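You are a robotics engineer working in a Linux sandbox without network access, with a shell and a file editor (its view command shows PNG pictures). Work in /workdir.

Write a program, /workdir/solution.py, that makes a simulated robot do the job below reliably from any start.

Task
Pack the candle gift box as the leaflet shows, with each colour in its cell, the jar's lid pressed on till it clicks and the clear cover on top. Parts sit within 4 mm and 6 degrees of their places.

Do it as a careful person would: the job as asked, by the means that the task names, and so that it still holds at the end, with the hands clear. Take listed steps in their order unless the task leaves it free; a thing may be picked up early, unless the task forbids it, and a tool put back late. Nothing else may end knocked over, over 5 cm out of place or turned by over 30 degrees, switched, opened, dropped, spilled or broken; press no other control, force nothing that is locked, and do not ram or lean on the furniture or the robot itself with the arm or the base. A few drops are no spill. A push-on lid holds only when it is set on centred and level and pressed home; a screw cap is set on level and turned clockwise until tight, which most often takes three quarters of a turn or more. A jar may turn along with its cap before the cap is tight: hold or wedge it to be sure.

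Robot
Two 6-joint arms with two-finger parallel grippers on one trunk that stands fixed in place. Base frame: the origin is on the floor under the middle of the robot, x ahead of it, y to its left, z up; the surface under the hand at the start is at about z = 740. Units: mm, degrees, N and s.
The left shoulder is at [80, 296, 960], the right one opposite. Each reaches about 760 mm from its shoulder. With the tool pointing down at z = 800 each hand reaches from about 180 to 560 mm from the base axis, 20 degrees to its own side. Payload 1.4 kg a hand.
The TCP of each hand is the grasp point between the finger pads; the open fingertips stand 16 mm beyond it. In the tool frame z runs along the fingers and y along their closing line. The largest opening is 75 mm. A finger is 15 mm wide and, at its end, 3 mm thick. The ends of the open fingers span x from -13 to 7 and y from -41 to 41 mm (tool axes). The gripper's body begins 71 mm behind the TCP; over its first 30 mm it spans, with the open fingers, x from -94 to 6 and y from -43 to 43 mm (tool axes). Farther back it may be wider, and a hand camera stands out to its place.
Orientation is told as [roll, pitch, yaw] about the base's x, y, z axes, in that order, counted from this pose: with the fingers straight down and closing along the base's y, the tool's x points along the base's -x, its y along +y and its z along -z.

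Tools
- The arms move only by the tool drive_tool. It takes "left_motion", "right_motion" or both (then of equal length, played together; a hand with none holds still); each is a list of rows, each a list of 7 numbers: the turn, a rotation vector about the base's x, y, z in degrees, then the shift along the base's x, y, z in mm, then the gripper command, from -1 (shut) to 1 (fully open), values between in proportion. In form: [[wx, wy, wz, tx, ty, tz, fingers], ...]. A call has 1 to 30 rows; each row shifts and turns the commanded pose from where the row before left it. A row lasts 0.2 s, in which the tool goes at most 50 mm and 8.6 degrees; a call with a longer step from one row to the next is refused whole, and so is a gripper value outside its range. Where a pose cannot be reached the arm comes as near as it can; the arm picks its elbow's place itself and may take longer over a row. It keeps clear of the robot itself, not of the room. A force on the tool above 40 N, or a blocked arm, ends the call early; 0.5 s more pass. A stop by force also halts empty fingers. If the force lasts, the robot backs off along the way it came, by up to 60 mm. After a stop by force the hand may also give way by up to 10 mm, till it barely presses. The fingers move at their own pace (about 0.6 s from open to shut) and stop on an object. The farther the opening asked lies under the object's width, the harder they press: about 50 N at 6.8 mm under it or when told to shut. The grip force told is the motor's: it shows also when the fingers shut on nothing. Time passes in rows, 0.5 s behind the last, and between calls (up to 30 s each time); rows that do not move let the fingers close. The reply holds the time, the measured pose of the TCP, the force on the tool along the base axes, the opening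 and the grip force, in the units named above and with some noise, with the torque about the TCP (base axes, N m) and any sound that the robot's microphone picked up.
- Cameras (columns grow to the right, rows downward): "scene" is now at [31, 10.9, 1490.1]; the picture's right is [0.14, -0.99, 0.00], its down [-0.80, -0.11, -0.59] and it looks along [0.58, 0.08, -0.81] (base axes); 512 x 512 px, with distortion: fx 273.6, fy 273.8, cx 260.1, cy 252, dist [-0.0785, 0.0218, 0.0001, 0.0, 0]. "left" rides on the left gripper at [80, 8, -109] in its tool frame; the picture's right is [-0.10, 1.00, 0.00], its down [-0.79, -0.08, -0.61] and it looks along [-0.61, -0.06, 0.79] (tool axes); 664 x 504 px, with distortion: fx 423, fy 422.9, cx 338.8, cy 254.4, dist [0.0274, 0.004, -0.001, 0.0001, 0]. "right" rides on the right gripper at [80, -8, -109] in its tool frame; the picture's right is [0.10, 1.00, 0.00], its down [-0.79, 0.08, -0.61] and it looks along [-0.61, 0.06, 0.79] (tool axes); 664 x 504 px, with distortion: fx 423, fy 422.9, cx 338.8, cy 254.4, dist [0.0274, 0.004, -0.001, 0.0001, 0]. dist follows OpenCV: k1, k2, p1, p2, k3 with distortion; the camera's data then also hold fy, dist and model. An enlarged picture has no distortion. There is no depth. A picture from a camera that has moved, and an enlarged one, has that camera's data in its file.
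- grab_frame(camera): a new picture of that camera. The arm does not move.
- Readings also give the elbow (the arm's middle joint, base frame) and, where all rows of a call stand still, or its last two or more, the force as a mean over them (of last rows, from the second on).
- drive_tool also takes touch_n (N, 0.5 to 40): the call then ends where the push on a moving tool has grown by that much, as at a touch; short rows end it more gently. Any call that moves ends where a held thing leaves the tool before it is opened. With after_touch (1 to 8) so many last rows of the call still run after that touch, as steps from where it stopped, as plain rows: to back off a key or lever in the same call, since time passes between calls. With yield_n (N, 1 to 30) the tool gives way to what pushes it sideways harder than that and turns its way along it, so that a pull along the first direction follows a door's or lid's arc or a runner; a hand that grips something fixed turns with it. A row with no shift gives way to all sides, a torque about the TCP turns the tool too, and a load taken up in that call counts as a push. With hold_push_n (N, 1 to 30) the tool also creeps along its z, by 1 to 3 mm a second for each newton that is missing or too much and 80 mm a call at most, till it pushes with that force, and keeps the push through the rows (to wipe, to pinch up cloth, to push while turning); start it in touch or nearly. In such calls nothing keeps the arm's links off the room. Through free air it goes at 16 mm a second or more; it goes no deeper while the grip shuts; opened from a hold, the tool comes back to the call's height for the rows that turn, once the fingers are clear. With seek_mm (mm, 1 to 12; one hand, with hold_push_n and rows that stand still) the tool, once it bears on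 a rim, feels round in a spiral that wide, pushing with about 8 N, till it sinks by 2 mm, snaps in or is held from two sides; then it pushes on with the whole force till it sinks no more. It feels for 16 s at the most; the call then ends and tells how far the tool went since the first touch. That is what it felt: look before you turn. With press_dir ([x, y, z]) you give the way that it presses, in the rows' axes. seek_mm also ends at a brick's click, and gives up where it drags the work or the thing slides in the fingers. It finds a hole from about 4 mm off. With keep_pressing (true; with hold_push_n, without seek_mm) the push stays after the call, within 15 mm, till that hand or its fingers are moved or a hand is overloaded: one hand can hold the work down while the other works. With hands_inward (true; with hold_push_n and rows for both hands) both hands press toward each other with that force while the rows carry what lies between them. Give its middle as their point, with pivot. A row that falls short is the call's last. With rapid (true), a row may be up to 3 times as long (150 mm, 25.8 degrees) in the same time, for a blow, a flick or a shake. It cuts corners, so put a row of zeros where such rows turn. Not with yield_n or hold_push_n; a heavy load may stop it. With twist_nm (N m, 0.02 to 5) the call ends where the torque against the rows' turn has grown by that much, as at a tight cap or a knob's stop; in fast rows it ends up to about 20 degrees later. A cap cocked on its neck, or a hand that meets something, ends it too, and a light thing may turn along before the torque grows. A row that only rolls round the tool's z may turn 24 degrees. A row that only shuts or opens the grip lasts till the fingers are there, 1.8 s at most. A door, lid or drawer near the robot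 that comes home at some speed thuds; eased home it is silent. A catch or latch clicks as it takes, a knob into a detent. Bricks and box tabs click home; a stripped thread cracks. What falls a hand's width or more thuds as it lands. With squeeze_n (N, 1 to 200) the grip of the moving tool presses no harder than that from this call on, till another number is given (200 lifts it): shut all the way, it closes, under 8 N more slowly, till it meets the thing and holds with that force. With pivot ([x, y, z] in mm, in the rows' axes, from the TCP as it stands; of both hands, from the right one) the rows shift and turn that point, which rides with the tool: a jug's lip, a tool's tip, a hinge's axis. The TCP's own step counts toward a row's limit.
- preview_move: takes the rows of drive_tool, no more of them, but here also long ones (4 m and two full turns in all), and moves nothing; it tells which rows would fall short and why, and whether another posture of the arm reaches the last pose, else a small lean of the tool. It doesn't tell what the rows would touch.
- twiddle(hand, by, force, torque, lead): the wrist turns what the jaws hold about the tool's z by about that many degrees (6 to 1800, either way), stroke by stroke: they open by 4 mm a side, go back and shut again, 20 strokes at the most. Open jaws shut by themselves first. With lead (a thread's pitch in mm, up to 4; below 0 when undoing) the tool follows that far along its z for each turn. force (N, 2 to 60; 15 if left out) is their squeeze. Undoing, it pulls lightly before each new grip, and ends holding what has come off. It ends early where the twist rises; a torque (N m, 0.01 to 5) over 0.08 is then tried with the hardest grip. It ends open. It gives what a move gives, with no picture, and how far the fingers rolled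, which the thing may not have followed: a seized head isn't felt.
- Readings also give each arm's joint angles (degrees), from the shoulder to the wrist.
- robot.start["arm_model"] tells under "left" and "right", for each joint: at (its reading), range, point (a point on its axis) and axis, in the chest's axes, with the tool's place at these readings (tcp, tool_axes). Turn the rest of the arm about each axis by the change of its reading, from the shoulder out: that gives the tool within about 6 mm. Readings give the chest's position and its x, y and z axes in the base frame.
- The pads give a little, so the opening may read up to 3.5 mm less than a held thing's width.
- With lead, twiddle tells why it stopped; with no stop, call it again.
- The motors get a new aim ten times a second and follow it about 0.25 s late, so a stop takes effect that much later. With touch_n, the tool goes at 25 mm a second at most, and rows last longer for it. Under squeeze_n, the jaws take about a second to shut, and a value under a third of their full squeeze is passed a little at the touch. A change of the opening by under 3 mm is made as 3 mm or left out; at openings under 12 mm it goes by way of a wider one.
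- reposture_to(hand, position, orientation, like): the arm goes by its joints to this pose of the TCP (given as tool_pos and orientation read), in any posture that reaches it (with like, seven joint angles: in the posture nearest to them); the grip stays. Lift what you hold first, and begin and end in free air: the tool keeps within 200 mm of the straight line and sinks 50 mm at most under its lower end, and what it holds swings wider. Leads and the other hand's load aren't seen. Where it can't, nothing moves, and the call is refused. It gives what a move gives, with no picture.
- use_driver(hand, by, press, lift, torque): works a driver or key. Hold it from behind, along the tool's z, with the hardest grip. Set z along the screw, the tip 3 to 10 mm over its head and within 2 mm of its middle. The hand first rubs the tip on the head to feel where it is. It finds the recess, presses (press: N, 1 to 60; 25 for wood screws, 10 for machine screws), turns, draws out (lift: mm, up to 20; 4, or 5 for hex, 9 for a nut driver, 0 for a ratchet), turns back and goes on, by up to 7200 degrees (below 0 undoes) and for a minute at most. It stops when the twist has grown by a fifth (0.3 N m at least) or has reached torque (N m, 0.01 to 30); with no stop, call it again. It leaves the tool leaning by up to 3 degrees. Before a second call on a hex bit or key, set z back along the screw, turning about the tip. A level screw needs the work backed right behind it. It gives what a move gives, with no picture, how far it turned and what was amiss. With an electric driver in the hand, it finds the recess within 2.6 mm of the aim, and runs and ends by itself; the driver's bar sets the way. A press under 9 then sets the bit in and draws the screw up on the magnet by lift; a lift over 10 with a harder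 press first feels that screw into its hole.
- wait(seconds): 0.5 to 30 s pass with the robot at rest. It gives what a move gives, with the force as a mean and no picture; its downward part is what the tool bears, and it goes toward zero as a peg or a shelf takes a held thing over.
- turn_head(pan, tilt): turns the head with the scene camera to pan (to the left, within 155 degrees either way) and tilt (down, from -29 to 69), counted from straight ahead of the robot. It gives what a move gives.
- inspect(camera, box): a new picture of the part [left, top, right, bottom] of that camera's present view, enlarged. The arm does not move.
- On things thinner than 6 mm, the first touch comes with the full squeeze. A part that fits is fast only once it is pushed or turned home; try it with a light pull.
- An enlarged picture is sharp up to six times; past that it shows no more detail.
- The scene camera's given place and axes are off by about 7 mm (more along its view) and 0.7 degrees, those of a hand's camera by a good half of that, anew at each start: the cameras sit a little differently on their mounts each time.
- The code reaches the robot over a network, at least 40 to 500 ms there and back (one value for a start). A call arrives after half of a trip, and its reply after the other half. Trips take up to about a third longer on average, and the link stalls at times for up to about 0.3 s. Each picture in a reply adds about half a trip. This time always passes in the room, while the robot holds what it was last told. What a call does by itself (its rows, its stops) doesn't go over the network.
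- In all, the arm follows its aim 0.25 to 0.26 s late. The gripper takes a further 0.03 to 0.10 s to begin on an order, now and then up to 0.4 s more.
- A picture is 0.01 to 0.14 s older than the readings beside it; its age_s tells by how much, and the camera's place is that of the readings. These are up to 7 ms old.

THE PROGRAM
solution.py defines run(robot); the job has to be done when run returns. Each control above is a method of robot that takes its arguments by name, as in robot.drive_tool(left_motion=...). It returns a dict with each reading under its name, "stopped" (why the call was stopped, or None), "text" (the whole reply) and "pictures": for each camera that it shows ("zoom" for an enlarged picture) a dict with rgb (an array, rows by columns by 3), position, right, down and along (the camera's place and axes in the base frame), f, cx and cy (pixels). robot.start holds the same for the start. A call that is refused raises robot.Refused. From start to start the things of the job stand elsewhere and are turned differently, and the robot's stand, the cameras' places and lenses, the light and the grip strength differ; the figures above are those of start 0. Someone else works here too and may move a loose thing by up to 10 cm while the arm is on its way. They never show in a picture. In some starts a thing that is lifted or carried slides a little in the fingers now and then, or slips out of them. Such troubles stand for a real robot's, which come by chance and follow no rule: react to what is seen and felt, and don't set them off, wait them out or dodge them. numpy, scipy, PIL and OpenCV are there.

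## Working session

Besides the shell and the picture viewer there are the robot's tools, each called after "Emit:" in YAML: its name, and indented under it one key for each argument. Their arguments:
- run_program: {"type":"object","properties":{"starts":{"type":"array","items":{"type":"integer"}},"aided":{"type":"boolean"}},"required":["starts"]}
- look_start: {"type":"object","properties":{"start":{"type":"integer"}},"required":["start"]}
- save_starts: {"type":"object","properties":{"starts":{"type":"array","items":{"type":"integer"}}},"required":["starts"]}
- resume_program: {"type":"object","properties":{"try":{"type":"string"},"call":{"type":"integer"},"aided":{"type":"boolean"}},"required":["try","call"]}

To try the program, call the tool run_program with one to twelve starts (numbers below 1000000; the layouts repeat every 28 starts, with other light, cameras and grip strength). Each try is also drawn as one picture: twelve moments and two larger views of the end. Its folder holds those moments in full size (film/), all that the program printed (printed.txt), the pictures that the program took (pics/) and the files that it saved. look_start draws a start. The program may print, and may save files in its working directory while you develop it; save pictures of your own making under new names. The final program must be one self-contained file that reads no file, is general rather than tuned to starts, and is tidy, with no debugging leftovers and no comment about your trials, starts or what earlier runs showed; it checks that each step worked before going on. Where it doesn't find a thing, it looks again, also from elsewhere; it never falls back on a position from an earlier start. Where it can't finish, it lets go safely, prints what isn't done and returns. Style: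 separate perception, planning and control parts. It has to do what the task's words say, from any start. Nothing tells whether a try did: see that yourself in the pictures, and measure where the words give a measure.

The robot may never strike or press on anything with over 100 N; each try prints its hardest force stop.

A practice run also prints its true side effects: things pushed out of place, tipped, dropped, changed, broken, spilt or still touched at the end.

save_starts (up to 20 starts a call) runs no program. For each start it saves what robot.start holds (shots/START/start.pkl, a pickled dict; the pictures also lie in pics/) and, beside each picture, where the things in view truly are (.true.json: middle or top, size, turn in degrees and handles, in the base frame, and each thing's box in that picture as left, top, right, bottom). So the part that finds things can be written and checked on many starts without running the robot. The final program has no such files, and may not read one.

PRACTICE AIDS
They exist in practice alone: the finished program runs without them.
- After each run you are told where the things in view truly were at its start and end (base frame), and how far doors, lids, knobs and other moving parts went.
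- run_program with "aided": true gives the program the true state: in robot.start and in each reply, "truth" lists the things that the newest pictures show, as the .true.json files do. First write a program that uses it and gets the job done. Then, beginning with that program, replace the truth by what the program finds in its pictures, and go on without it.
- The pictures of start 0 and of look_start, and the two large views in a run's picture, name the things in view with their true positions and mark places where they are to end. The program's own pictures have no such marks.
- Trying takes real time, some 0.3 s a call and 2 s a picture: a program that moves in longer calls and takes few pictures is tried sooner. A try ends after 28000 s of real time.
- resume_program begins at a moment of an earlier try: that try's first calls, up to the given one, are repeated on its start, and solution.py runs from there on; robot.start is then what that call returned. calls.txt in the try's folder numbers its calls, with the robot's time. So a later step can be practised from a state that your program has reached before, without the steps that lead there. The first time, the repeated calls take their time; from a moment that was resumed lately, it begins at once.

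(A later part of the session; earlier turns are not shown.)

```bash
cd /workdir; cat src/models.py src/track.py; cat /tmp/tr.sh /tmp/sub.py
```

```text
from vis import *

# ---------------------------------------------------------------- perception: the shapes of the parts
# Every part's frame has its origin under its middle, with z up.

BOARD_Z, TABLE_Z = 749.0, 740.0
FLANGE, BOX_OUT, BOX_IN = np.array([102.0, 96.0]), np.array([96.0, 90.0]), np.array([93.0, 87.0])
FLANGE_TOP, BOX_FLOOR, BOX_TOP = 4.0, 5.0, 39.0
PITCH = np.array([62.0, 58.0])
BOARD_HALF, MAT_HALF = np.array([150.0, 440.0]), np.array([145.7, 435.3])
RACK = {"long": [(35.0, 106.0, 0.0), (35.0, 139.0, 0.0)], "short": [(35.0, 172.0, 0.0), (35.0, 205.0, 0.0)]}
CARD_HEIGHT, CARD_HALF = 34.0, 1.5
KNOT_TOP, LID_SEAT = 90.0, 42.0
# Half the length, half the width and the height of each kind of part.
SIZES = {"short": (86.0, CARD_HALF, CARD_HEIGHT), "long": (92.0, CARD_HALF, CARD_HEIGHT), "jar": (23.0, 23.0, 48.0),
         "lid": (23.0, 23.0, 16.0), "closed jar": (23.0, 23.0, 58.0), "tulip": (22.0, 22.0, 54.0), "cover": (94.0, 100.0, 72.0)}
CARDS, ROUND = ("short", "long"), ("jar", "lid", "closed jar", "tulip")
WAX = {"orange": ORANGE, "green": GREEN, "blue": BLUE, "pink": PINK}
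WAX_PROFILE = [(12.0, 8.5), (16.2, 16.0), (18.1, 24.0), (18.3, 37.2)]
LEAFLET_HALF, LEAFLET_HEIGHT, LEAFLET_SLOPE = 210.5, 301.0, 60.0
FINGER_FRONT, FINGER_TIP = 6.5, 15.8
FULL_OPENING = 75.0


def box_blocks():
    blocks = [[[-FLANGE[0], -FLANGE[1], 0], [FLANGE[0], FLANGE[1], FLANGE_TOP]]]
    for axis in (0, 1):
        for sign in (1, -1):
            out, along = np.eye(3)[axis] * sign, np.eye(3)[1 - axis] * BOX_OUT[1 - axis]
            corners = np.array([out * BOX_IN[axis] - along, out * BOX_OUT[axis] + along + UP * BOX_TOP])
            blocks.append([corners.min(0), corners.max(0)])
    return blocks


def box_edges(eye, covers=()):
    """Rim, flange and floor lines of the box; covers are further blocks that hide them."""
    edges = Edges()
    for axis in (0, 1):
        for sign in (1, -1):
            out, along = np.eye(3)[axis] * sign, np.eye(3)[1 - axis]
            lines = [(BOX_OUT, BOX_TOP, -out, RED), (BOX_IN, BOX_TOP, out, RED)]
            lines.append((FLANGE, 0.0, UP, PINK) if eye @ out > FLANGE[axis] else (FLANGE, FLANGE_TOP, -out, PINK))
            if eye @ out < BOX_IN[axis] - 10:
                lines.append((BOX_IN, FLANGE_TOP + 0.3, -out, RED))
            for half, z, high, kind in lines:
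                middle = out * half[axis] + UP * z
                edges.line(middle - along * half[1 - axis], middle + along * half[1 - axis], high, kind,
                           8.0 if half is BOX_IN and z < BOX_TOP else 4.0)
    for x in PITCH[0] / 2 * np.array([1, -1]):
        for sign in (1, -1):
            if eye[1] * sign < BOX_IN[1] - 30:
                for dx, side in ((5.6, -1), (1.8, 1), (-1.8, -1), (-5.6, 1)):
                    foot = np.array([x + dx, sign * (BOX_IN[1] - 6), 0])
                    edges.line(foot + UP * 16, foot + UP * 28, [side, 0, 0], LIGHT, 3.0)
    return edges.without_hidden(eye, box_blocks() + list(covers))


def card_edges(eye, kind):
    """Outline and top face of a divider, with its length along x."""
    half = SIZES[kind][0]
    slot = PITCH[1] / 2 if kind == "short" else PITCH[0] / 2
    whole, broken = [(-half, half)], [(-half, -slot - 5), (5 - slot, slot - 5), (slot + 5, half)]
    top, bottom = (broken, whole) if kind == "short" else (whole, broken)
    edge_on = CARD_HEIGHT * (abs(eye[1]) - CARD_HALF) < 0.006 * eye @ eye
    edges = Edges()
    for sign in (1, -1):
        y = sign * CARD_HALF
        facing = eye[1] * sign > CARD_HALF
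        for a, b in top:
            edges.line([a, y, CARD_HEIGHT], [b, y, CARD_HEIGHT], [0, -sign, 0], LIGHT if facing else CARD, 3.0)
        for a, b in bottom if facing and not edge_on else []:
            edges.line([a, y, 0], [b, y, 0], UP, CARD, 3.0)
        x = sign * half
        if eye[0] * sign > half:
            for side in (1, -1):
                if eye[1] * side <= CARD_HALF:
                    edges.line([x, side * CARD_HALF, 1], [x, side * CARD_HALF, CARD_HEIGHT], [0, -side, 0], CARD, 1.5)
            edges.line([x, -0.6, 0], [x, 0.6, 0], UP, CARD, 0.2)
        else:
            if not edge_on:
                y = math.copysign(CARD_HALF, eye[1])
                edges.line([x, y, 1], [x, y, CARD_HEIGHT], [-sign, 0, 0], CARD, 1.5)
            edges.line([x, -0.6, CARD_HEIGHT], [x, 0.6, CARD_HEIGHT], [-sign, 0, 0], CARD, 0.2)
    return edges


def card_places(kind):
    """Where the dividers of a kind stand in the box's frame."""
    if kind == "short":
        return [pose(axis_rot(2, 90), (s * PITCH[0] / 2, 0, BOX_FLOOR)) for s in (1, -1)]
    return [pose(None, (0, s * PITCH[1] / 2, BOX_FLOOR)) for s in (-1, 1)]


def wax_edges(eye, colour):
    return Edges().outline(eye, WAX_PROFILE, WAX[colour])


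def tulip_edges(eye, colour):
    """The wax, its yellow heart and the glass's rim of six lobes."""
    def rim(angles):
        dip = 1 - np.abs(np.cos(3 * angles)) ** 0.77
        radius = 21.8 - 1.6 * dip
        return np.stack([radius * np.cos(angles), radius * np.sin(angles), 55.3 - 5.1 * dip], 1)

    angles = np.radians(np.arange(2.5, 360, 5))
    angles = angles[np.abs(np.cos(3 * angles)) > 0.15]
    along = rim(angles + 1e-3) - rim(angles)
    edges = Edges().add(rim(angles), along / np.linalg.norm(along, axis=1, keepdims=True), UP, WIRE)
    edges = edges.without_hidden(eye, [[[-17, -17, 16], [17, 17, 38]]])
    wax = wax_edges(eye, colour).rows
    if unit(eye - UP * 42.5)[2] > 0.3:
        edges.ball(eye, UP * 42.5, 3.9, YELLOW)
    else:
        wax = wax[wax[:, 2] > WAX_PROFILE[0][1]]
        edges.outline(eye, [(12.6, 0.0), (13.0, 4.5)], LIGHT, -1)
        edges.rows = edges.rows[np.abs(edges.rows[:, 2] - 4.5) > 0.1]
    return Edges(np.vstack([wax, edges.rows]))


def flower_edges(eye, colour):
    """What shows well of a tulip in its cell from afar: the top of the wax and its heart."""
    rows = tulip_edges(eye, colour).rows
    return Edges(rows[(rows[:, 2] > 30) & (rows[:, 9] != WIRE)])


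def jar_edges(eye):
    edges = Edges().outline(eye, [(22.0, 0.0), (22.9, 1.0), (22.9, 46.8), (22.0, 47.8)], ANY)
    if eye[2] > 55:
        edges.ring(19.3, 47.1, (1, 0), PALE).ring(22.9, 47.4, (-0.7, 0.7), LIGHT, lambda out: out @ eye > 30)
    return edges


def lid_edges(eye, look=COOL):
    edges = Edges().outline(eye, [(22.8, 6.0), (22.8, 14.6), (21.8, 15.8)], look, -1, 1.8)
    return edges.ring(22.8, 14.9, (-0.7, 0.7), ANY, lambda out: out @ eye > 30)


def held_lid_edges(eye):
    """The lid from close by, before a background that may be of any colour."""
    return Edges(np.vstack([lid_edges(eye).rows, lid_edges(eye, ANY).rows])).ring(21.8, 15.9, (1, 0), ANY, lambda out: out @ eye > 30)


def closed_jar_edges(eye):
    jar, lid = jar_edges(eye).rows, lid_edges(eye - UP * LID_SEAT).rows
    lid[:, 2] += LID_SEAT
    return Edges(np.vstack([jar[jar[:, 2] < 46], lid]))


def cover_edges(eye):
    """The dark trim round the foot, and the ribbon, which runs along x."""
    edges = Edges()
    for s in (1, -1):
        edges.line([-93, s * 99, 2.5], [93, s * 99, 2.5], UP, TRIM)
        for u in (1, -1):
            edges.line([s * 93, u * 99, 2.5], [s * 93, u * 9, 2.5], UP, TRIM)
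            edges.line([s * 42, u * 5, 71.2], [s * 93, u * 5, 71.2], [0, u, 0], PALE, 3.0)
            if abs(eye[0] - s * 93) > 0.25 * norm(eye):
                edges.line([s * 93.5, u * 5, 6], [s * 93.5, u * 5, 70], [0, u, 0], PALE, 3.0)
        if eye[0] * s < 93:
            edges.line([s * 93.5, -3, 71.2], [s * 93.5, 3, 71.2], [s, 0, 0], PALE, 1.0)
    return edges.without_hidden(eye, [[[-37, -10, 72], [37, 10, KNOT_TOP]]])


def board_edges(eye):
    edges = Edges()
    for axis in (0, 1):
        for sign in (1, -1):
            out, along = np.eye(3)[axis] * sign, np.eye(3)[1 - axis] * (MAT_HALF[1 - axis] - 12)
            edges.line(out * MAT_HALF[axis] - along, out * MAT_HALF[axis] + along, out, ORANGE, 8.0 - 4.0 * axis)
    return edges


def leaflet_edges(eye):
    """The lines that frame the leaflet's eight pictures; x runs up the sheet."""
    edges = Edges()
    for x in (7.0, 138.7, 270.7):
        edges.line([x, -201.2, 0], [x, 202.6, 0], [1, 0, 0], WIRE, 6.0)
    for y in (202.6, 102.1, 0.4, -100.7, -201.2):
        edges.line([7.0, y, 0], [270.7, y, 0], [0, 1, 0], WIRE, 6.0)
    return edges


class Part:
    """A loose part, its pose, and the covariance of that pose about the part's middle."""

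    def __init__(self, kind, place, colour=None):
        self.kind, self.pose, self.colour = kind, place, colour
        self.size = np.array(SIZES[kind])
        self.to_middle = pose(None, UP * self.size[2] / 2)
        self.cov = np.eye(6)
        self.share = 0.0

    @property
    def name(self):
        return " ".join(filter(None, (self.colour, self.kind, "divider" if self.kind in CARDS else None)))

    @property
    def middle(self):
        return apply(self.pose, UP * self.size[2] / 2)

    def nudged(self, place, six):
        return nudged(place @ self.to_middle, six) @ inv(self.to_middle)

    def edges(self, eye):
        if self.kind in CARDS:
            return card_edges(eye, self.kind)
        if self.kind == "tulip":
            return tulip_edges(eye, self.colour)
        return {"jar": jar_edges, "lid": lid_edges, "closed jar": closed_jar_edges, "cover": cover_edges}[self.kind](eye)

    def corners(self):
        """Points whose convex hull is the part, in its own frame."""
        x, y, height = self.size
        if self.kind not in ROUND:
            return np.array([[a, b, z] for a in (-x, x) for b in (-y, y) for z in (0, height)])
        levels = [(13, 0), (20, 22), (x, height)] if self.kind == "tulip" else [(x, 0), (x, height)]
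        return np.vstack([axis_rot(2, np.arange(0, 360, 30))[:, :, 0] * r + UP * z for r, z in levels])

    def screen(self, frame):
        """A block in the given frame that stands for the part where it hides other things."""
        points = apply(inv(frame) @ self.pose, self.corners() * ([0.8, 0.8, 1] if self.kind in ROUND else 1))
        return [points.min(0), points.max(0)]


def finger_edges(opening):
    """Outline of the two fingers as the hand's camera sees it, in the tool frame."""
    outer = np.array([[FINGER_FRONT, 3.0, 13.3], [FINGER_FRONT, 8.05, -13.5], [FINGER_FRONT, 19.86, -41.2]])
    inner = np.array([[2.4, 0, FINGER_TIP], [-4.5, 0, FINGER_TIP], [-13.6, 0, 6.0], [-20.6, 0, -3.1]])
    edges = Edges()
    for sign in (1, -1):
        for curve, high in ((outer, [0, sign, 0]), (inner, [-1, 0, 1])):
            curve = (curve + [0, opening / 2, 0]) * [1, sign, 1]
            for a, b in zip(curve, curve[1:]):
                edges.line(a, b, high, LIGHT, 1.0)
    return edges


def finger_solids(opening):
    """Corner points of the convex pieces of both fingers, in the tool frame."""
    tip = [[6.5, 0, 15.8], [-4.5, 0, 15.8], [6.5, 3, 15.8], [-4.5, 3, 15.8], [6.5, 0, -13.5], [6.5, 8, -13.5], [-32, 0, -13.5]]
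    root = [[6.5, 0, -13.5], [6.5, 8, -13.5], [-32, 0, -13.5], [6.5, 25, -52], [6.5, 25, -70], [6.5, 0, -70], [-60, 0, -43]]
    return [(np.array(piece, float) + [0, opening / 2, 0]) * [1, sign, 1] for piece in (tip, root) for sign in (1, -1)]


def block_out(view, solids, margin=4):
    """Marks the pixels covered by convex solids (points in the camera's axes) as unusable."""
    mask = np.zeros((view.height, view.width), np.uint8)
    for points in solids:
        points = points[points[:, 2] > 5]
        if len(points) >= 3:
            pixels = np.clip(view.project(points), -4000, 4000).astype(np.int32)
            cv2.fillConvexPoly(mask, cv2.convexHull(pixels), 1)
    view.blocked = view.blocked | (cv2.dilate(mask, np.ones((2 * margin + 1,) * 2, np.uint8)) > 0)
from models import *

# ---------------------------------------------------------------- perception: where a hand truly is


def camera_mount(hand):
    s = SIDE[hand]
    axes = np.array([[-0.0975 * s, -0.787, -0.6092], [0.9952, -0.077 * s, -0.0597 * s], [0.0, -0.6121, 0.7908]])
    u, _, vt = np.linalg.svd(axes)
    return pose(u @ vt, (80.0, 7.8 * s, -109.2))


class HandTracker:
    """Kalman filter for what separates a hand's true pose from its readings.

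    State: joint offsets, a shift of the whole arm, the camera's error on its mount, and the
    joints' momentary slack, which is forgotten as the arm moves on.
    """

    OFFSETS, SHIFT, MOUNT, SLACK = slice(0, 6), slice(6, 9), slice(9, 15), slice(15, 21)
    SLACK_SPREAD = np.array([0.1, 0.15, 0.15, 0.2, 0.15, 0.15])

    def __init__(self, hand):
        self.hand = hand
        self.nominal = camera_mount(hand)
        self.x = np.zeros(21)
        spread = np.r_[1.1, 1.3, 1.0, 4.0, 3.0, 2.5, 13.0, 13.0, 8.0, 0.4, 0.4, 0.4, 3.5, 2.5, 4.5, self.SLACK_SPREAD]
        # The offsets turn the hand much but shift it little in the middle of its work.
        usual = inverse(hand, pose(tool_rot(0), (400.0, 220.0 * SIDE[hand], 850.0)))[0]
        link = np.eye(21)
        link[self.SHIFT, self.OFFSETS] = -(forward(hand, usual + np.eye(6))[:, :3, 3] - forward(hand, usual)[:3, 3]).T
        self.cov = link @ np.diag(spread ** 2) @ link.T

    def tool(self, q, x=None):
        x = self.x if x is None else x
        t = forward(self.hand, np.asarray(q) + x[self.OFFSETS] + x[self.SLACK])
        t[..., :3, 3] += x[self.SHIFT]
        return t

    def chain(self, q):
        t, points = arm_chain(self.hand, np.asarray(q) + self.x[self.OFFSETS] + self.x[self.SLACK])
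        t[..., :3, 3] += self.x[self.SHIFT]
        return t, points + self.x[self.SHIFT]

    def mount(self, x=None):
        return nudged(self.nominal, (self.x if x is None else x)[self.MOUNT])

    def camera(self, q, x=None):
        return self.tool(q, x) @ self.mount(x)

    def solve(self, tools):
        """The readings at which the hand truly has these poses, and the room left to the limits."""
        tools = np.array(tools, float)
        tools[..., :3, 3] -= self.x[self.SHIFT]
        q, stretch = inverse(self.hand, tools)
        q = q - self.x[self.OFFSETS] - self.x[self.SLACK]
        return q, np.minimum(stretch, joint_room(q))

    def moved(self, degrees):
        keep = math.exp(-degrees / 25.0)
        self.x[self.SLACK] *= keep
        self.cov[self.SLACK] *= keep
        self.cov[:, self.SLACK] *= keep
        self.cov[self.SLACK, self.SLACK] += np.diag(self.SLACK_SPREAD ** 2 * (1 - keep ** 2))

    def linearised(self, locate):
        """The pose locate(state), its slope over the state, and its covariance."""
        now = locate(self.x)
        slope = np.stack([gap(locate(self.x + 0.01 * e), now) / 0.01 for e in np.eye(len(self.x))], 1)
        return now, slope, slope @ self.cov @ slope.T + np.diag([1e-4] * 3 + [1e-3] * 3)

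    def absorb(self, slope, spread, fit):
        inverse_spread = np.linalg.inv(spread)
        gain = self.cov @ slope.T @ inverse_spread
        self.x = self.x + gain @ fit.x
        self.cov = self.cov - gain @ (spread - np.linalg.inv(inverse_spread + fit.info)) @ gain.T
        self.cov = (self.cov + self.cov.T) / 2

    def learn_mount(self, view, opening):
        """Finds the camera's place on the hand from the outline of the open fingers."""
        now, slope, spread = self.linearised(self.mount)
        sight = Sight(view, lambda eye: finger_edges(opening), lambda x: inv(nudged(now, x)), 1.5)
        starts = [np.r_[0, 0, 0, now[:3, :3] @ np.cross(np.radians(w), [0, 0, -150])]
                  for w in best_shifts(sight, np.zeros(6), 30, 3)]
        fits = [fit_edges([sight], x, spread, (16, 10, 6, 3, 2, 2)) for x in starts]
        fit = max(fits, key=lambda f: f.score, default=None)
        if fit is None or fit.share < 0.6:
            return False
        self.absorb(slope, spread, fit)
        return True

    def block_hand(self, view, opening):
        to_camera = inv(self.mount())
        rail = np.array([[x, y, z] for x in (-20, 8) for y in (-75, 75) for z in (-58, -90)], float)
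        block_out(view, [apply(to_camera, s) for s in finger_solids(opening) + [rail]])

    def block_arm(self, view, q, opening):
        """Marks what the arm hides in a picture of the head camera."""
        tool, joints = self.chain(q)
        ball = np.vstack([axis_rot(2, np.arange(0, 360, 45))[:, :, 0] * r + UP * z for r, z in ((0.7, -0.7), (1, 0), (0.7, 0.7))])
        body = np.array([[x, y, z] for x in (-94, 6) for y in (-48, 48) for z in (-56, -125)], float)
        rail = np.array([[x, y, z] for x in (-90, 6) for y in (-opening / 2 - 30, opening / 2 + 30) for z in (-56, -80)], float)
        lens = apply(self.mount(), (0, 0, -10))
        pieces = finger_solids(opening) + [body, rail, lens + 20 * ball, np.vstack([lens + 8 * ball, (-20, 0, -140) + 8 * ball])]
        wrist = np.vstack([apply(tool, (-44, 0, -110)), joints[::-1]])
        links = [np.vstack([a + 52 * ball, b + 52 * ball]) for a, b in zip(wrist, wrist[1:4])]
        block_out(view, [apply(inv(view.camera), s) for s in [apply(tool, piece) for piece in pieces] + links], 3)

    def learn_pose(self, view, q, things):
        """Corrects the state from known things (model, pose) in a picture taken at the readings q."""
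        now, slope, spread = self.linearised(lambda x: self.camera(q, x))
        sights = [Sight(view, model, lambda x, t=t: inv(nudged(now, x)) @ t, 1.6) for model, t in things]
        lever = np.hstack([np.cross(np.eye(3), 200 * now[:3, 2]).T * math.pi / 180, np.eye(3)])
        blur = math.sqrt(np.trace(lever @ spread @ lever.T)) * view.focal[0] / 200
        fit = fit_edges(sights, np.zeros(6), spread, (6, 4, 2.5, 2, 2))
        if blur > 4 or fit.share < 0.5:
            turns = (-6, -3, 0, 3, 6) if blur > 15 else (0,)
            starts = best_shifts(sights[0], np.zeros(6), int(np.clip(2.5 * blur, 20, 130)), 8 if blur > 15 else 3, turns)
            reaches = (20, 12, 8, 5, 3, 2, 2) if blur > 15 else (12, 8, 5, 3, 2, 2)
            fits = [fit_edges(sights, np.r_[-now[:3, :3] @ w, 0, 0, 0], spread, reaches) for w in starts]
            fit = max(fits + [fit], key=lambda f: f.score - f.surprise)
        good = fit.score > 35 and fit.share > (0.55 if blur > 15 else 0.35 if fit.score < 150 else 0.27) and fit.surprise < 60
        log("   learn", view.name, good, "blur %.1f score %.0f share %.2f surprise %.1f" % (blur, fit.score, fit.share, fit.surprise), fit.x)
        if good:
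            self.absorb(slope, spread, fit)
        view.camera = self.camera(q)
        return good
for d in /workdir/runs/$1_start*; do echo "== $(basename $d) legs $(grep -c ^LEG $d/log.txt)"; grep -n -E "^(TROUBLE|STOP|REFUSED)|TEXT" $d/log.txt | grep -v "heard: snap" | cut -c1-${2:-110} | awk -F: '{k=$0; sub(/^[0-9]+:/,"",k); if(k==p){n++; next} if(n)print "     x"n+1; n=0; p=k; print} END{if(n)print "     x"n+1}' | head -${3:-12}; done
def sub(p,a,b,n=1):
    p='/workdir/src/'+p+'.py'
    s=open(p).read(); assert s.count(a)>=1,(p,a); open(p,'w').write(s.replace(a,b) if n==0 else s.replace(a,b,n))
def between(p,a,b,new):
    p='/workdir/src/'+p+'.py'
    s=open(p).read(); i=s.index(a); j=s.index(b,i) if b else len(s); open(p,'w').write(s[:i]+new+s[j:])
```

```bash
cd /workdir; cat src/vis.py; cat dev.py src/devlog.py; cat /tmp/s1.py
```

```text
from kin import *
def log(*a): pass  # DEV

# ---------------------------------------------------------------- perception: pictures and edge fitting

# How an edge shows: the weights of red, green and blue, and for a line half its width in mm.
RED, LIGHT, PINK, CARD, ORANGE, GREEN, BLUE, YELLOW, PALE, COOL, ANY, WIRE, TRIM = range(13)
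LOOKS = np.array([[1, 0, 0, 0], [0.33, 0.33, 0.33, 0], [1.5, -1.5, 0, 0], [0, 1.5, -1.5, 0], [1, 0, -1, 0],
                  [-0.7, 1.2, -0.6, 0], [-1.2, 0, 1.2, 0], [0.3, 0.8, -0.9, 0], [0, 1, 0, 0], [0, 0, 1, 0],
                  [0.45, 0.45, 0.45, 0], [0.4, 0.4, 0.4, 1.3], [0, 0.6, 0, 2.6]], np.float32)


class View:
    """One picture with its lens. Camera axes: x right, y down, z along the view."""

    def __init__(self, pic):
        self.rgb = np.ascontiguousarray(pic["rgb"])
        self.height, self.width = self.rgb.shape[:2]
        self.focal = np.array([pic["f"], pic.get("fy", pic["f"])], float)
        self.centre = np.array([pic["cx"], pic["cy"]], float)
        self.dist = np.array(pic.get("dist", np.zeros(5)), float)
        u, _, vt = np.linalg.svd(np.array([pic["right"], pic["down"], pic["along"]], float).T)
        self.told = pose(u @ vt, pic["position"])
        self.camera = self.told
        self.name = ""  # DEV
        self.blocked = np.zeros((self.height, self.width), bool)
        self.soft = cv2.GaussianBlur(self.rgb.astype(np.float32) / 255, (0, 0), 0.7)

    def project(self, points):
        xy = points[..., :2] / np.maximum(points[..., 2:], 1.0)
        r2 = np.minimum((xy ** 2).sum(-1, keepdims=True), 2.5)
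        k1, k2, p1, p2, _ = self.dist
        cross = 2 * xy[..., :1] * xy[..., 1:]
        bent = xy * (1 + k1 * r2 + k2 * r2 ** 2) + cross * [p1, p2] + (r2 + 2 * xy ** 2) * [p2, p1]
        return bent * self.focal + self.centre

    def rays(self, pixels):
        pixels = np.asarray(pixels, float)
        points = np.concatenate([(pixels - self.centre) / self.focal, np.ones(pixels.shape[:-1] + (1,))], -1)
        for _ in range(6):
            points[..., :2] += (pixels - self.project(points)) / self.focal
        return points

    def pixels_of(self, points):
        return self.project(apply(inv(self.camera), points))

    def on_level(self, pixels, z):
        """The points at the height z that these pixels show."""
        rays = self.rays(pixels) @ self.camera[:3, :3].T
        return self.camera[:3, 3] + rays * (z - self.camera[2, 3]) / np.minimum(rays[..., 2:], -1e-3)

    def scale_at(self, z):
        """Pixels per millimetre at the height z, in the middle of the picture."""
        return self.focal[0] / norm(self.on_level(np.array([self.width, self.height]) / 2, z) - self.camera[:3, 3])

    def inside(self, pixels, margin=3):
        return ((pixels >= margin) & (pixels <= [self.width - 1 - margin, self.height - 1 - margin])).all(-1)

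    def free(self, pixels, margin=3):
        ok = self.inside(pixels, margin)
        at = np.rint(pixels[ok]).astype(int)
        ok[ok] = ~self.blocked[at[:, 1], at[:, 0]]
        return ok


def take_picture(robot, camera, box=None):
    if box is None:
        return View(robot.grab_frame(camera=camera)["pictures"][camera])
    return View(robot.inspect(camera=camera, box=[int(v) for v in box])["pictures"]["zoom"])


def sample(image, pixels):
    shape = pixels.shape[:-1]
    if not pixels.size:
        return np.zeros(shape + image.shape[2:], np.float32)
    flat = pixels.reshape(shape[0], -1, 2).astype(np.float32)
    return cv2.remap(image, flat, None, cv2.INTER_LINEAR, borderMode=cv2.BORDER_REPLICATE).reshape(shape + image.shape[2:])


def saturation(colours):
    return np.ptp(colours, axis=-1) / (colours.max(-1) + 0.03)


class Edges:
    """Points on a model's edges: place, direction, the side on which a channel is higher, that channel."""

    def __init__(self, rows=None):
        self.rows = np.zeros((0, 10)) if rows is None else rows

    def add(self, points, along, high, kind):
        points = np.reshape(points, (-1, 3))
        parts = [np.broadcast_to(np.asarray(v, float), points.shape) for v in (points, along, high)]
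        self.rows = np.vstack([self.rows, np.hstack(parts + [np.full((len(points), 1), kind)])])
        return self

    def line(self, a, b, high, kind, step=4.0):
        a, b = np.asarray(a, float), np.asarray(b, float)
        n = max(1, int(norm(b - a) / step))
        return self.add(a + np.outer((np.arange(n) + 0.5) / n, b - a), unit(b - a), high, kind)

    def ring(self, radius, z, high, kind, keep=None, step=2.5):
        """A level circle; high counts outward and upward, and keep(outward directions) picks its points."""
        angles = np.linspace(0, 2 * math.pi, max(12, int(2 * math.pi * radius / step)), endpoint=False)
        out = np.stack([np.cos(angles), np.sin(angles), 0 * angles], 1)
        out = out if keep is None else out[keep(out)]
        return self.add(out * radius + UP * z, out[:, [1, 0, 2]] * [-1, 1, 0], out * high[0] + UP * high[1], kind)

    def outline(self, eye, profile, kind, sense=1, step=2.5):
        """The outline of a convex round body (radius, z from the foot up); sense 1: the channel is higher inside."""
        profile = np.asarray(profile, float)
        faces = [(0.0, -1.0)] + [unit([b[1] - a[1], a[0] - b[0]]) for a, b in zip(profile, profile[1:])] + [(0.0, 1.0)]
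        for (radius, z), below, above in zip(profile, faces, faces[1:]):
            def facing(out, face):
                return (out @ eye - radius) * face[0] + (eye[2] - z) * face[1]
            self.ring(radius, z, -sense * unit(np.add(below, above)), kind,
                      lambda out: facing(out, below) * facing(out, above) < 0, step)
        for a, b, face in zip(profile, profile[1:], faces[1:]):
            cosine = (a[0] - face[1] * (eye[2] - a[1]) / face[0]) / max(norm(eye[:2]), 1e-6)
            for side in (1, -1) if abs(cosine) < 1 else ():
                out = axis_rot(2, math.degrees(math.atan2(eye[1], eye[0]) + side * math.acos(cosine)))[:, 0]
                self.line(out * a[0] + UP * a[1], out * b[0] + UP * b[1], -sense * (out * face[0] + UP * face[1]), kind, step)
        return self

    def ball(self, eye, centre, radius, kind, count=20):
        toward = unit(eye - centre)
        first = unit(np.cross(toward, [0.3, 0.5, 0.8]))
        angles = np.linspace(0, 2 * math.pi, count, endpoint=False)[:, None]
        out = np.cos(angles) * first + np.sin(angles) * np.cross(toward, first)
        return self.add(centre + radius * out, np.cross(toward, out), -out, kind)

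    def without_hidden(self, eye, blocks, into=np.eye(4)):
        """Drops the points behind any block (low corner, high corner); `into` leads to the blocks' frame."""
        if not len(blocks) or not len(self.rows):
            return self
        blocks, eye = np.asarray(blocks, float), apply(into, eye)
        ray = apply(into, self.rows[:, :3])[:, None] - eye
        ray = np.where(np.abs(ray) < 1e-9, 1e-9, ray)
        a, b = (blocks[:, 0] + 0.02 - eye) / ray, (blocks[:, 1] - 0.02 - eye) / ray
        enter, leave = np.minimum(a, b).max(-1), np.maximum(a, b).min(-1)
        return Edges(self.rows[~((enter < leave) & (enter < 1) & (leave > 0)).any(1)])


class Sight:
    """A model in one picture: model(eye) gives its visible edges, place(x) its pose in the camera's axes."""

    def __init__(self, view, model, place, sigma=1.0, leeway=0.6):
        self.view, self.model, self.place, self.sigma, self.leeway = view, model, place, sigma, leeway

    def lay_out(self, x):
        t = self.place(x)
        rows = self.model(inv(t)[:3, 3]).rows
        points = apply(t, rows[:, :3])
        pixels = self.view.project(points)
        along = self.view.project(points + 0.2 * rows[:, 3:6] @ t[:3, :3].T) - pixels
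        high = self.view.project(points + 0.2 * rows[:, 6:9] @ t[:3, :3].T) - pixels
        along /= np.maximum(np.linalg.norm(along, axis=1, keepdims=True), 1e-9)
        across = along[:, ::-1] * [1, -1]
        across *= np.where((across * high).sum(1) < 0, -1.0, 1.0)[:, None]
        keep = (points[:, 2] > 20) & self.view.free(pixels)
        self.scale = self.view.focal[0] / points[keep, 2]
        self.seen = keep.mean() if len(keep) else 0.0
        return rows[keep], pixels[keep], along[keep], across[keep]

    def response(self, kinds, pixels, along, across, offsets):
        """How much the picture looks like each edge at these offsets across it."""
        grid = (pixels[:, None, None] + offsets[:, None, None] * across[:, None, None]
                + np.arange(-2, 3)[:, None] * along[:, None, None])
        profile = sample(self.view.soft, grid).mean(2)
        looks = LOOKS[kinds]
        step = (profile[:, 2:] - profile[:, :-2]) * looks[:, None, :3]
        result = np.where((kinds == ANY)[:, None], np.linalg.norm(step, axis=2), step.sum(2))
        for kind in (WIRE, TRIM):
            line = kinds == kind
            if line.any():
                aside = (np.maximum(LOOKS[kind, 3] * self.scale, 1.8)[:, None] * across)[line, None, None]
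                one, two = ((sample(self.view.soft, grid[line] + s * aside).mean(2) - profile[line]) * LOOKS[kind, :3]
                            for s in (1, -1))
                depth = np.minimum(one, two).max(2)
                if kind == WIRE:
                    depth = np.sqrt(np.maximum((one * two).sum(2), 0)) * np.exp(-(saturation(profile[line]) / 0.4) ** 2)
                result[line] = depth[:, 1:-1]
        return result

    def match(self, x, reach, floor=0.012):
        """Looks across each edge for the nearest clear step of the right sense."""
        rows, pixels, along, across = self.lay_out(x)
        self.tried = len(rows)
        offsets = np.arange(-reach - 1.5, reach + 1.6, 0.5)
        slope = self.response(rows[:, 9].astype(int), pixels, along, across, offsets)
        left, mid, right = slope[:, :-2], slope[:, 1:-1], slope[:, 2:]
        peak = (mid >= left) & (mid > right) & (mid > floor)
        merit = peak * np.sqrt(np.maximum(mid, 0)) * np.exp(-0.7 * (offsets[2:-2] / reach) ** 2)
        i, j = np.arange(len(rows)), merit.argmax(1) if len(rows) else np.zeros(0, int)
        shift = offsets[2:-2][j] + 0.25 * (left - right)[i, j] / np.minimum((left - 2 * mid + right)[i, j], -1e-9)
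        found = pixels + np.clip(shift, -reach - 1, reach + 1)[:, None] * across
        good = (merit[i, j] > 0) & self.view.free(found)
        self.points, self.found, self.across = rows[good, :3], found[good], across[good]
        self.weight = np.minimum(mid[i, j][good] / (3 * floor), 1.0)

    def residual(self, x):
        return ((self.view.project(apply(self.place(x), self.points)) - self.found) * self.across).sum(1)


class Fit:
    """The unknowns, what the pictures tell of them, and how many edge points (and what share) agree."""

    def __init__(self, x, info, prior, score, tried):
        self.x, self.info, self.score = x, info, score
        self.cov = np.linalg.inv(info + prior)
        self.surprise = float(x @ prior @ x)
        self.share = score / max(tried, 1)


def fit_edges(sights, start, spread, reaches=(8, 4, 2.5, 2)):
    """Moves the unknowns x till the models' edges lie on the pictures'; spread is the prior's."""
    x = np.array(start, float)
    spread = np.asarray(spread, float)
    prior = np.diag(spread ** -2.0) if spread.ndim == 1 else np.linalg.inv(spread)

    def residual(at):
        return np.concatenate([s.residual(at) for s in sights])

    for reach in reaches:
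        for s in sights:
            s.match(x, reach)
        strength = np.concatenate([s.weight for s in sights])
        base = np.concatenate([s.weight / s.sigma ** 2 for s in sights])
        r = residual(x)
        slope = np.stack([(residual(x + 0.01 * e) - r) / 0.01 for e in np.eye(len(x))], 1)
        for scale in (0.6, 0.35, 0.25, 0.25):
            w = base / (1 + (r / (scale * reach)) ** 2) ** 2
            info = slope.T @ (slope * w[:, None])
            step = -np.linalg.solve(info + prior, slope.T @ (w * r) + prior @ x)
            x, r = x + step, r + slope @ step
    leeway = np.concatenate([np.full(len(s.weight), s.leeway) for s in sights])
    return Fit(x, info, prior, float((strength * np.exp(-0.5 * (r / leeway) ** 2)).sum()), sum(s.tried for s in sights))


def best_shifts(sight, x, reach, count=4, turns=(0.0,)):
    """Turns of the camera (rotation vectors) that bring the model's outline onto the picture's."""
    view = sight.view
    rows, pixels, _, across = sight.lay_out(x)
    rows, pixels, across = (v[rows[:, 9] < ANY] for v in (rows, pixels, across))
    if len(rows) < 8:
        return []
    stride = max(1, int(reach / 20))
    steps = np.arange(-reach, reach + 1, stride)
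    pad = int(reach + 60)
    slopes = {}
    for kind in np.unique(rows[:, 9]).astype(int):
        soft = cv2.GaussianBlur(view.soft @ LOOKS[kind, :3], (0, 0), 0.8 * stride)
        g = np.dstack([cv2.Sobel(soft, cv2.CV_32F, 1, 0), cv2.Sobel(soft, cv2.CV_32F, 0, 1)]) / 8
        g /= np.linalg.norm(g, axis=2, keepdims=True) + 0.02 / stride
        g[view.blocked] = 0
        slopes[kind] = np.pad(g, ((pad, pad), (pad, pad), (0, 0)))
    middle = pixels.mean(0)
    found = []
    for turn in turns:
        spin = axis_rot(2, turn)[:2, :2]
        at = np.rint((pixels - middle) @ spin.T + middle).astype(int) + pad + steps[0]
        total = np.zeros((len(steps), len(steps)), np.float32)
        span = len(steps) * stride
        for (u, v), n, kind in list(zip(at, (across @ spin.T).astype(np.float32), rows[:, 9]))[::1 + len(rows) // 250]:
            patch = slopes[int(kind)][max(v, 0):v + span:stride, max(u, 0):u + span:stride]
            if patch.shape[:2] == total.shape:
                total += np.maximum(patch @ n, 0) ** 3
        for v, u in zip(*np.nonzero(total >= cv2.dilate(total, np.ones((5, 5))))):
            found.append((total[v, u], turn, steps[u], steps[v]))
    result = []
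    for _, turn, du, dv in sorted(found, reverse=True)[:count]:
        before, after = (unit(r) for r in view.rays([middle, middle + [du, dv]]))
        result.append(log_rot(exp_rot(np.degrees(np.cross(before, after))) @ exp_rot(before * turn)))
    return result
import sys,pickle,glob,os
sys.path.insert(0,'/workdir/src')
from vis import *
from PIL import Image
from mont import mont
np.set_printoptions(precision=2,suppress=True,linewidth=160)
def load(path):
    p=pickle.load(open(path+'.pkl','rb')); p['rgb']=np.array(Image.open(path+'.png').convert('RGB'))
    v=View(p); v.meta=p; return v
def darkmask(v):
    im=cv2.GaussianBlur(v.rgb,(0,0),1.5).astype(int)
    m=((im.max(2)<75)&(im.max(2)-im.min(2)<30)).astype(np.uint8)
    m=cv2.morphologyEx(m,cv2.MORPH_OPEN,np.ones((5,5),np.uint8))
    v.blocked=cv2.dilate(m,np.ones((9,9),np.uint8))>0
def draw(v,items,scale=1,crop=None):
    im=cv2.resize(v.rgb,None,fx=scale,fy=scale,interpolation=cv2.INTER_CUBIC)
    for px,col in items:
        for p in np.atleast_2d(px):
            if np.abs(p).max()<5000: cv2.circle(im,tuple(np.rint(((p+.5)*scale-.5)*8).astype(int)),8,col,-1,cv2.LINE_AA,3)
    if crop: im=im[crop[1]*scale:crop[3]*scale,crop[0]*scale:crop[2]*scale]
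    return Image.fromarray(im)
def toolread(st,h): return pose(Rotation.from_euler('xyz',st[h+'_orientation'],degrees=True).as_matrix()@TOOL_DOWN,st[h+'_tool_pos'])
from track import *
def tracker_of(v,h):
    t=HandTracker(h); a=v.meta['arms'][h]; t.x=a['x'].copy(); t.cov=a['cov'].copy(); return t,a
def handcam(v,learn=True):
    h=v.meta['cam']; t,a=tracker_of(v,h); t.block_hand(v,a['opening'])
    box=(v.meta.get('extra') or {}).get('box')
    if learn and box is not None: v.fit=t.learn_pose(v,a['q'],[(box_edges,box)])
    v.tracker=t; v.tool=t.tool(a['q']); return t.camera(a['q'])
def truth(v,key): return [t for t in v.meta['truth'] if key in t['name']]
def show(sight,x,scale=2,pad=25,found=True):
    rows,px,_,_=sight.lay_out(x)
    lo=np.maximum(px.min(0)-pad,0).astype(int); hi=(px.max(0)+pad).astype(int)
    return draw(sight.view,[(px,(0,255,255))]+([(sight.found,(255,0,0))] if found else []),scale,(*lo,*hi))
def tiles(ims,out,cols,size=400):
    res=[]
    for im in ims:
        s=size/max(im.size); res.append(im.resize((int(im.width*s),int(im.height*s)),Image.LANCZOS))
    mont(res,out,cols)
def scene_of(v):
    """a Scene as it was when the picture was taken"""
    import scene as S
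    st=v.meta['scene']; sc=S.Scene(None)
    for k in ('box','board','leaflet','error','balance','scheme'): setattr(sc,k,st[k])
    sc.stock=st.get('stock',sc.stock)
    sc.parts=[Part(k,p.copy(),c) for k,c,p in st['parts']]
    if v.meta['cam']=='scene': v.camera=nudged(v.told,sc.error)
    sc.views=[v]
    return sc
def pic(run,n):
    import glob
    return load(glob.glob('/workdir/runs/%s/v%03d_*.pkl'%(run,n))[0][:-4])
from work import *
import pickle, copy
from PIL import Image
np.set_printoptions(precision=2,suppress=True,linewidth=200)
class DEV:
    n=0; tag=''; arms={}; scene=None; truth=None; alltruth={}; last={}
    def report():
        sc=DEV.scene; tr=DEV.alltruth.get('survey')
        log('SURVEY',len(sc.parts),'box',sc.box[:2,3],'%.2f'%yaw_of(sc.box))
        for p in sc.parts:
            loc=inv(sc.box)@p.pose; key=id(p)
            if key not in DEV.last or norm(DEV.last[key]-loc[:3,3])>1 or p.share<ENOUGH[p.kind]+.07:
                log('     ',p.name,loc[:3,3],'tilt %.1f yaw %.1f share %.2f'%(tilt_of(loc),yaw_of(loc),p.share))
            DEV.last[key]=loc[:3,3]
    def finish():
        pickle.dump(PLAYS,open('plays.pkl','wb'))
def dev_state():
    return {h:dict(q=a.q.copy(),x=a.tracker.x.copy(),cov=a.tracker.cov.copy(),opening=a.opening,aim=a.aim.copy(),clock=a.reply['clock'],
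                   load=a.load and (a.load.part.kind,a.load.part.colour,a.load.held.copy())) for h,a in DEV.arms.items()}
def scene_state():
    s=DEV.scene
    return s and dict(box=s.box,board=s.board,leaflet=s.leaflet,error=s.error,balance=s.balance,scheme=s.scheme,stock=dict(s.stock),parts=[(p.kind,p.colour,p.pose.copy()) for p in s.parts])
def take_picture(robot,camera,box=None):
    r=robot.grab_frame(camera=camera) if box is None else robot.inspect(camera=camera,box=[int(v) for v in box])
    p=dict(list(r['pictures'].values())[0]); v=View(p)
    name='v%03d_%s%s_%s'%(DEV.n,camera[0],'' if box is None else 'z',DEV.tag); DEV.n+=1
    Image.fromarray(p.pop('rgb')).save(name+'.png',compress_level=1)
    p.update(cam=camera,box=box,truth=r.get('truth'),arms=dev_state(),scene=scene_state())
    pickle.dump(p,open(name+'.pkl','wb')); v.name=name[:4]
    return v
LOG=open('log.txt','w',buffering=1)
def log(*a): print(*a,file=LOG)
PLAYS=[]
_play=Arm.play
def _logged_play(self,aims,**o):
    q0=self.q.copy(); a0=self.aim.copy()
    try: _play(self,aims,**o)
    finally:
        PLAYS.append(dict(hand=self.hand,q0=q0,aim0=a0,aims=np.atleast_2d(aims).copy(),q=self.q.copy(),lead=self.lag.x.copy(),F=self.force.copy(),clock=self.reply['clock'],tag=DEV.tag,w=self.opening,n=DEV.n))
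        ex=[l for l in self.reply['text'].split('\n') if l.strip() and not l.startswith(('left','right','chest','clock','head','stops so'))]
        if ex: log('      TEXT',*ex)
Arm.play=_logged_play
import sys; sys.path.insert(0,'/workdir')
from dev import *
from close import *
ims=[]
for a in sys.argv[1:]:
    run,n,kind=a.split(':'); n=int(n); c=pic(run,n); nxt=pic(run,n+1); h=c.meta['cam']
    t,_=tracker_of(nxt,h); a0=c.meta['arms'][h]; c.camera=t.camera(a0['q']); t.block_hand(c,a0['opening'])
    sc=scene_of(nxt); ps=[p for p in sc.parts if p.kind==kind] or [p for p in scene_of(c).parts if p.kind==kind]
    p=min(ps,key=lambda p:norm(p.middle-t.tool(a0['q'])[:3,3]))
    if a0['load']:
        l=Part(a0['load'][0],None); block_out(c,[apply(inv(t.mount())@a0['load'][2],l.corners())],6)
    s=Sight(c,sc.visible(p)(p.pose),lambda x:inv(c.camera)@p.pose,1.6); s.match(None,3)
    px=s.lay_out(None)[1]; m=c.pixels_of(p.middle).astype(int)
    ims.append(draw(c,[(px,(0,255,255)),(s.found,(255,0,0))],2,(max(m[0]-110,0),max(m[1]-110,0),m[0]+110,m[1]+110)))
    print(n,p.middle,'%.0f'%tilt_of(p.pose),[(tr['centre'],tr['tilt']) for tr in c.meta['truth'] or [] if {'jar':'white jar'}.get(kind,kind) in tr['name'] and norm(np.array(tr['centre'])-p.middle)<40],sc.box[:2,3])
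tiles(ims,'/tmp/m.png',4,440)
```

```bash
cd /workdir; bash /tmp/tr.sh 021 100 8 | head -90
```

```text
== 021_start0 legs 16
== 021_start1 legs 24
318:TROUBLE the orange tulip is not where it was
367:STOP stopped in row 7 (right hand): the held thing left the tool; the commanded pose is now the 
368:TROUBLE the right hand was stopped: stopped in row 7 (right hand): the held thing left the tool;
370:TROUBLE the green tulip slipped out
593:STOP stopped in row 8 (right hand): the held thing left the tool; the commanded pose is now the 
594:TROUBLE the right hand was stopped: stopped in row 8 (right hand): the held thing left the tool;
595:TROUBLE the orange tulip slipped out
637:STOP stopped in row 10 (left hand): the held thing left the tool; the commanded pose is now the 
== 021_start11 legs 29
386:TROUBLE the green tulip is not where it was
485:STOP stopped in row 8 (right hand): the held thing left the tool; the commanded pose is now the 
486:TROUBLE the right hand was stopped: stopped in row 8 (right hand): the held thing left the tool;
487:TROUBLE the blue tulip slipped out
557:TROUBLE the green tulip is not where it was
== 021_start12 legs 28
234:TROUBLE the long divider does not go into its place
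624:STOP stopped in row 8 (right hand): the held thing left the tool; the commanded pose is now the 
625:TROUBLE the right hand was stopped: stopped in row 8 (right hand): the held thing left the tool;
626:TROUBLE the pink tulip slipped out
666:STOP stopped in row 7 (right hand): the held thing left the tool; the commanded pose is now the 
667:TROUBLE the right hand was stopped: stopped in row 7 (right hand): the held thing left the tool;
668:TROUBLE the green tulip slipped out
734:TROUBLE the cover is not where it was
== 021_start16 legs 18
425:TROUBLE the blue tulip is not where it was
     x2
== 021_start19 legs 17
494:TROUBLE the blue tulip is not where it was
508:STOP stopped in row 7 (left hand): the held thing left the tool; the commanded pose is now the m
509:TROUBLE the left hand was stopped: stopped in row 7 (left hand): the held thing left the tool; t
510:TROUBLE the pink tulip slipped out
648:TROUBLE the part for the next place cannot be found or reached
     x11
== 021_start2 legs 28
335:TROUBLE the orange tulip is not where it was
     x7
661:STOP stopped in row 8 (right hand): the held thing left the tool; the commanded pose is now the 
662:TROUBLE the right hand was stopped: stopped in row 8 (right hand): the held thing left the tool;
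663:TROUBLE the orange tulip slipped out
== 021_start4 legs 16
222:STOP None ["left hand out of reach, approached as far as the arm can: row 4 (row 4: the arm woul
224:STOP None ["left hand out of reach, approached as far as the arm can: row 1 (row 1: the arm woul
     x8
== 021_start6 legs 17
== 021_start7 legs 5
205:TROUBLE the long divider cannot be made out in the hand
     x5
500:TROUBLE the long divider does not go into its place
585:TROUBLE the long divider cannot be made out in the hand
     x3
== 021_start8 legs 15
== 021_start9 legs 21
293:TROUBLE the lid cannot be measured
```

```bash
cd /workdir; grep -n -E "^LEG|TROUBLE" runs/021_start7/log.txt | cut -c1-130 | head -30; cat /tmp/k1.py
```

```text
40:LEG 40 short divider left cost 34 [543.57 169.75 766.16] -> [576.59 -27.18 754.  ] [ 0.68  0.01 -0.73]
111:LEG 142 short divider left cost 27 [543.2  202.66 766.28] -> [516.51 -27.55 754.  ] [ 0.42  0.   -0.91]
167:LEG 223 long divider left cost 22 [543.81 136.83 765.72] -> [547.72 -56.2  754.  ] [ 0.42  0.   -0.91]
205:TROUBLE the long divider cannot be made out in the hand
255:TROUBLE the long divider cannot be made out in the hand
302:TROUBLE the long divider cannot be made out in the hand
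338:LEG 433 long divider left cost 23 [544.74 103.64 765.43] -> [549.35 -58.93 754.  ] [ 0.41  0.01 -0.91]
381:TROUBLE the long divider cannot be made out in the hand
430:TROUBLE the long divider cannot be made out in the hand
500:TROUBLE the long divider does not go into its place
537:LEG 62 long divider right cost 25 [544.16 102.89 766.31] -> [565.86 -67.51 754.  ] [ 0.51  0.01 -0.86]
585:TROUBLE the long divider cannot be made out in the hand
630:TROUBLE the long divider cannot be made out in the hand
646:TROUBLE the long divider cannot be made out in the hand
import sys; sys.path.insert(0,'/workdir')
from dev import *
from close import *
run=sys.argv[1]; ims=[]
for n in map(int,sys.argv[2:]):
    c,f=pic(run,n),pic(run,n+1); h=c.meta['cam']
    t,a=tracker_of(pic(run,n+2),h); a0=c.meta['arms'][h]; q=a0['q']
    sc=scene_of(f); kind,col,held=a0['load']; tool=t.tool(q)
    t.block_hand(c,a0['opening']); t.block_arm(f,q,a0['opening'])
    part=Part(kind,tool@held,col)
    for v,model,pl in ((c,part.edges,inv(t.mount())@held),(f,sc.visible(part)(tool@held),inv(f.camera)@tool@held)):
        s=Sight(v,model,lambda x:pl); px=s.lay_out(None)[1]
        v.rgb=v.rgb.copy(); v.rgb[v.blocked]=v.rgb[v.blocked]*0.6+np.array([0,0,90])
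        ims.append(draw(v,[(px,(0,255,255))],2))
    for tr in f.meta['truth']:
        if kind in tr['name'] or 'gift box' in tr['name']: print(n,{k:v for k,v in tr.items() if k in('centre','yaw','tilt')})
tiles(ims,'/tmp/m.png',2,700)
```

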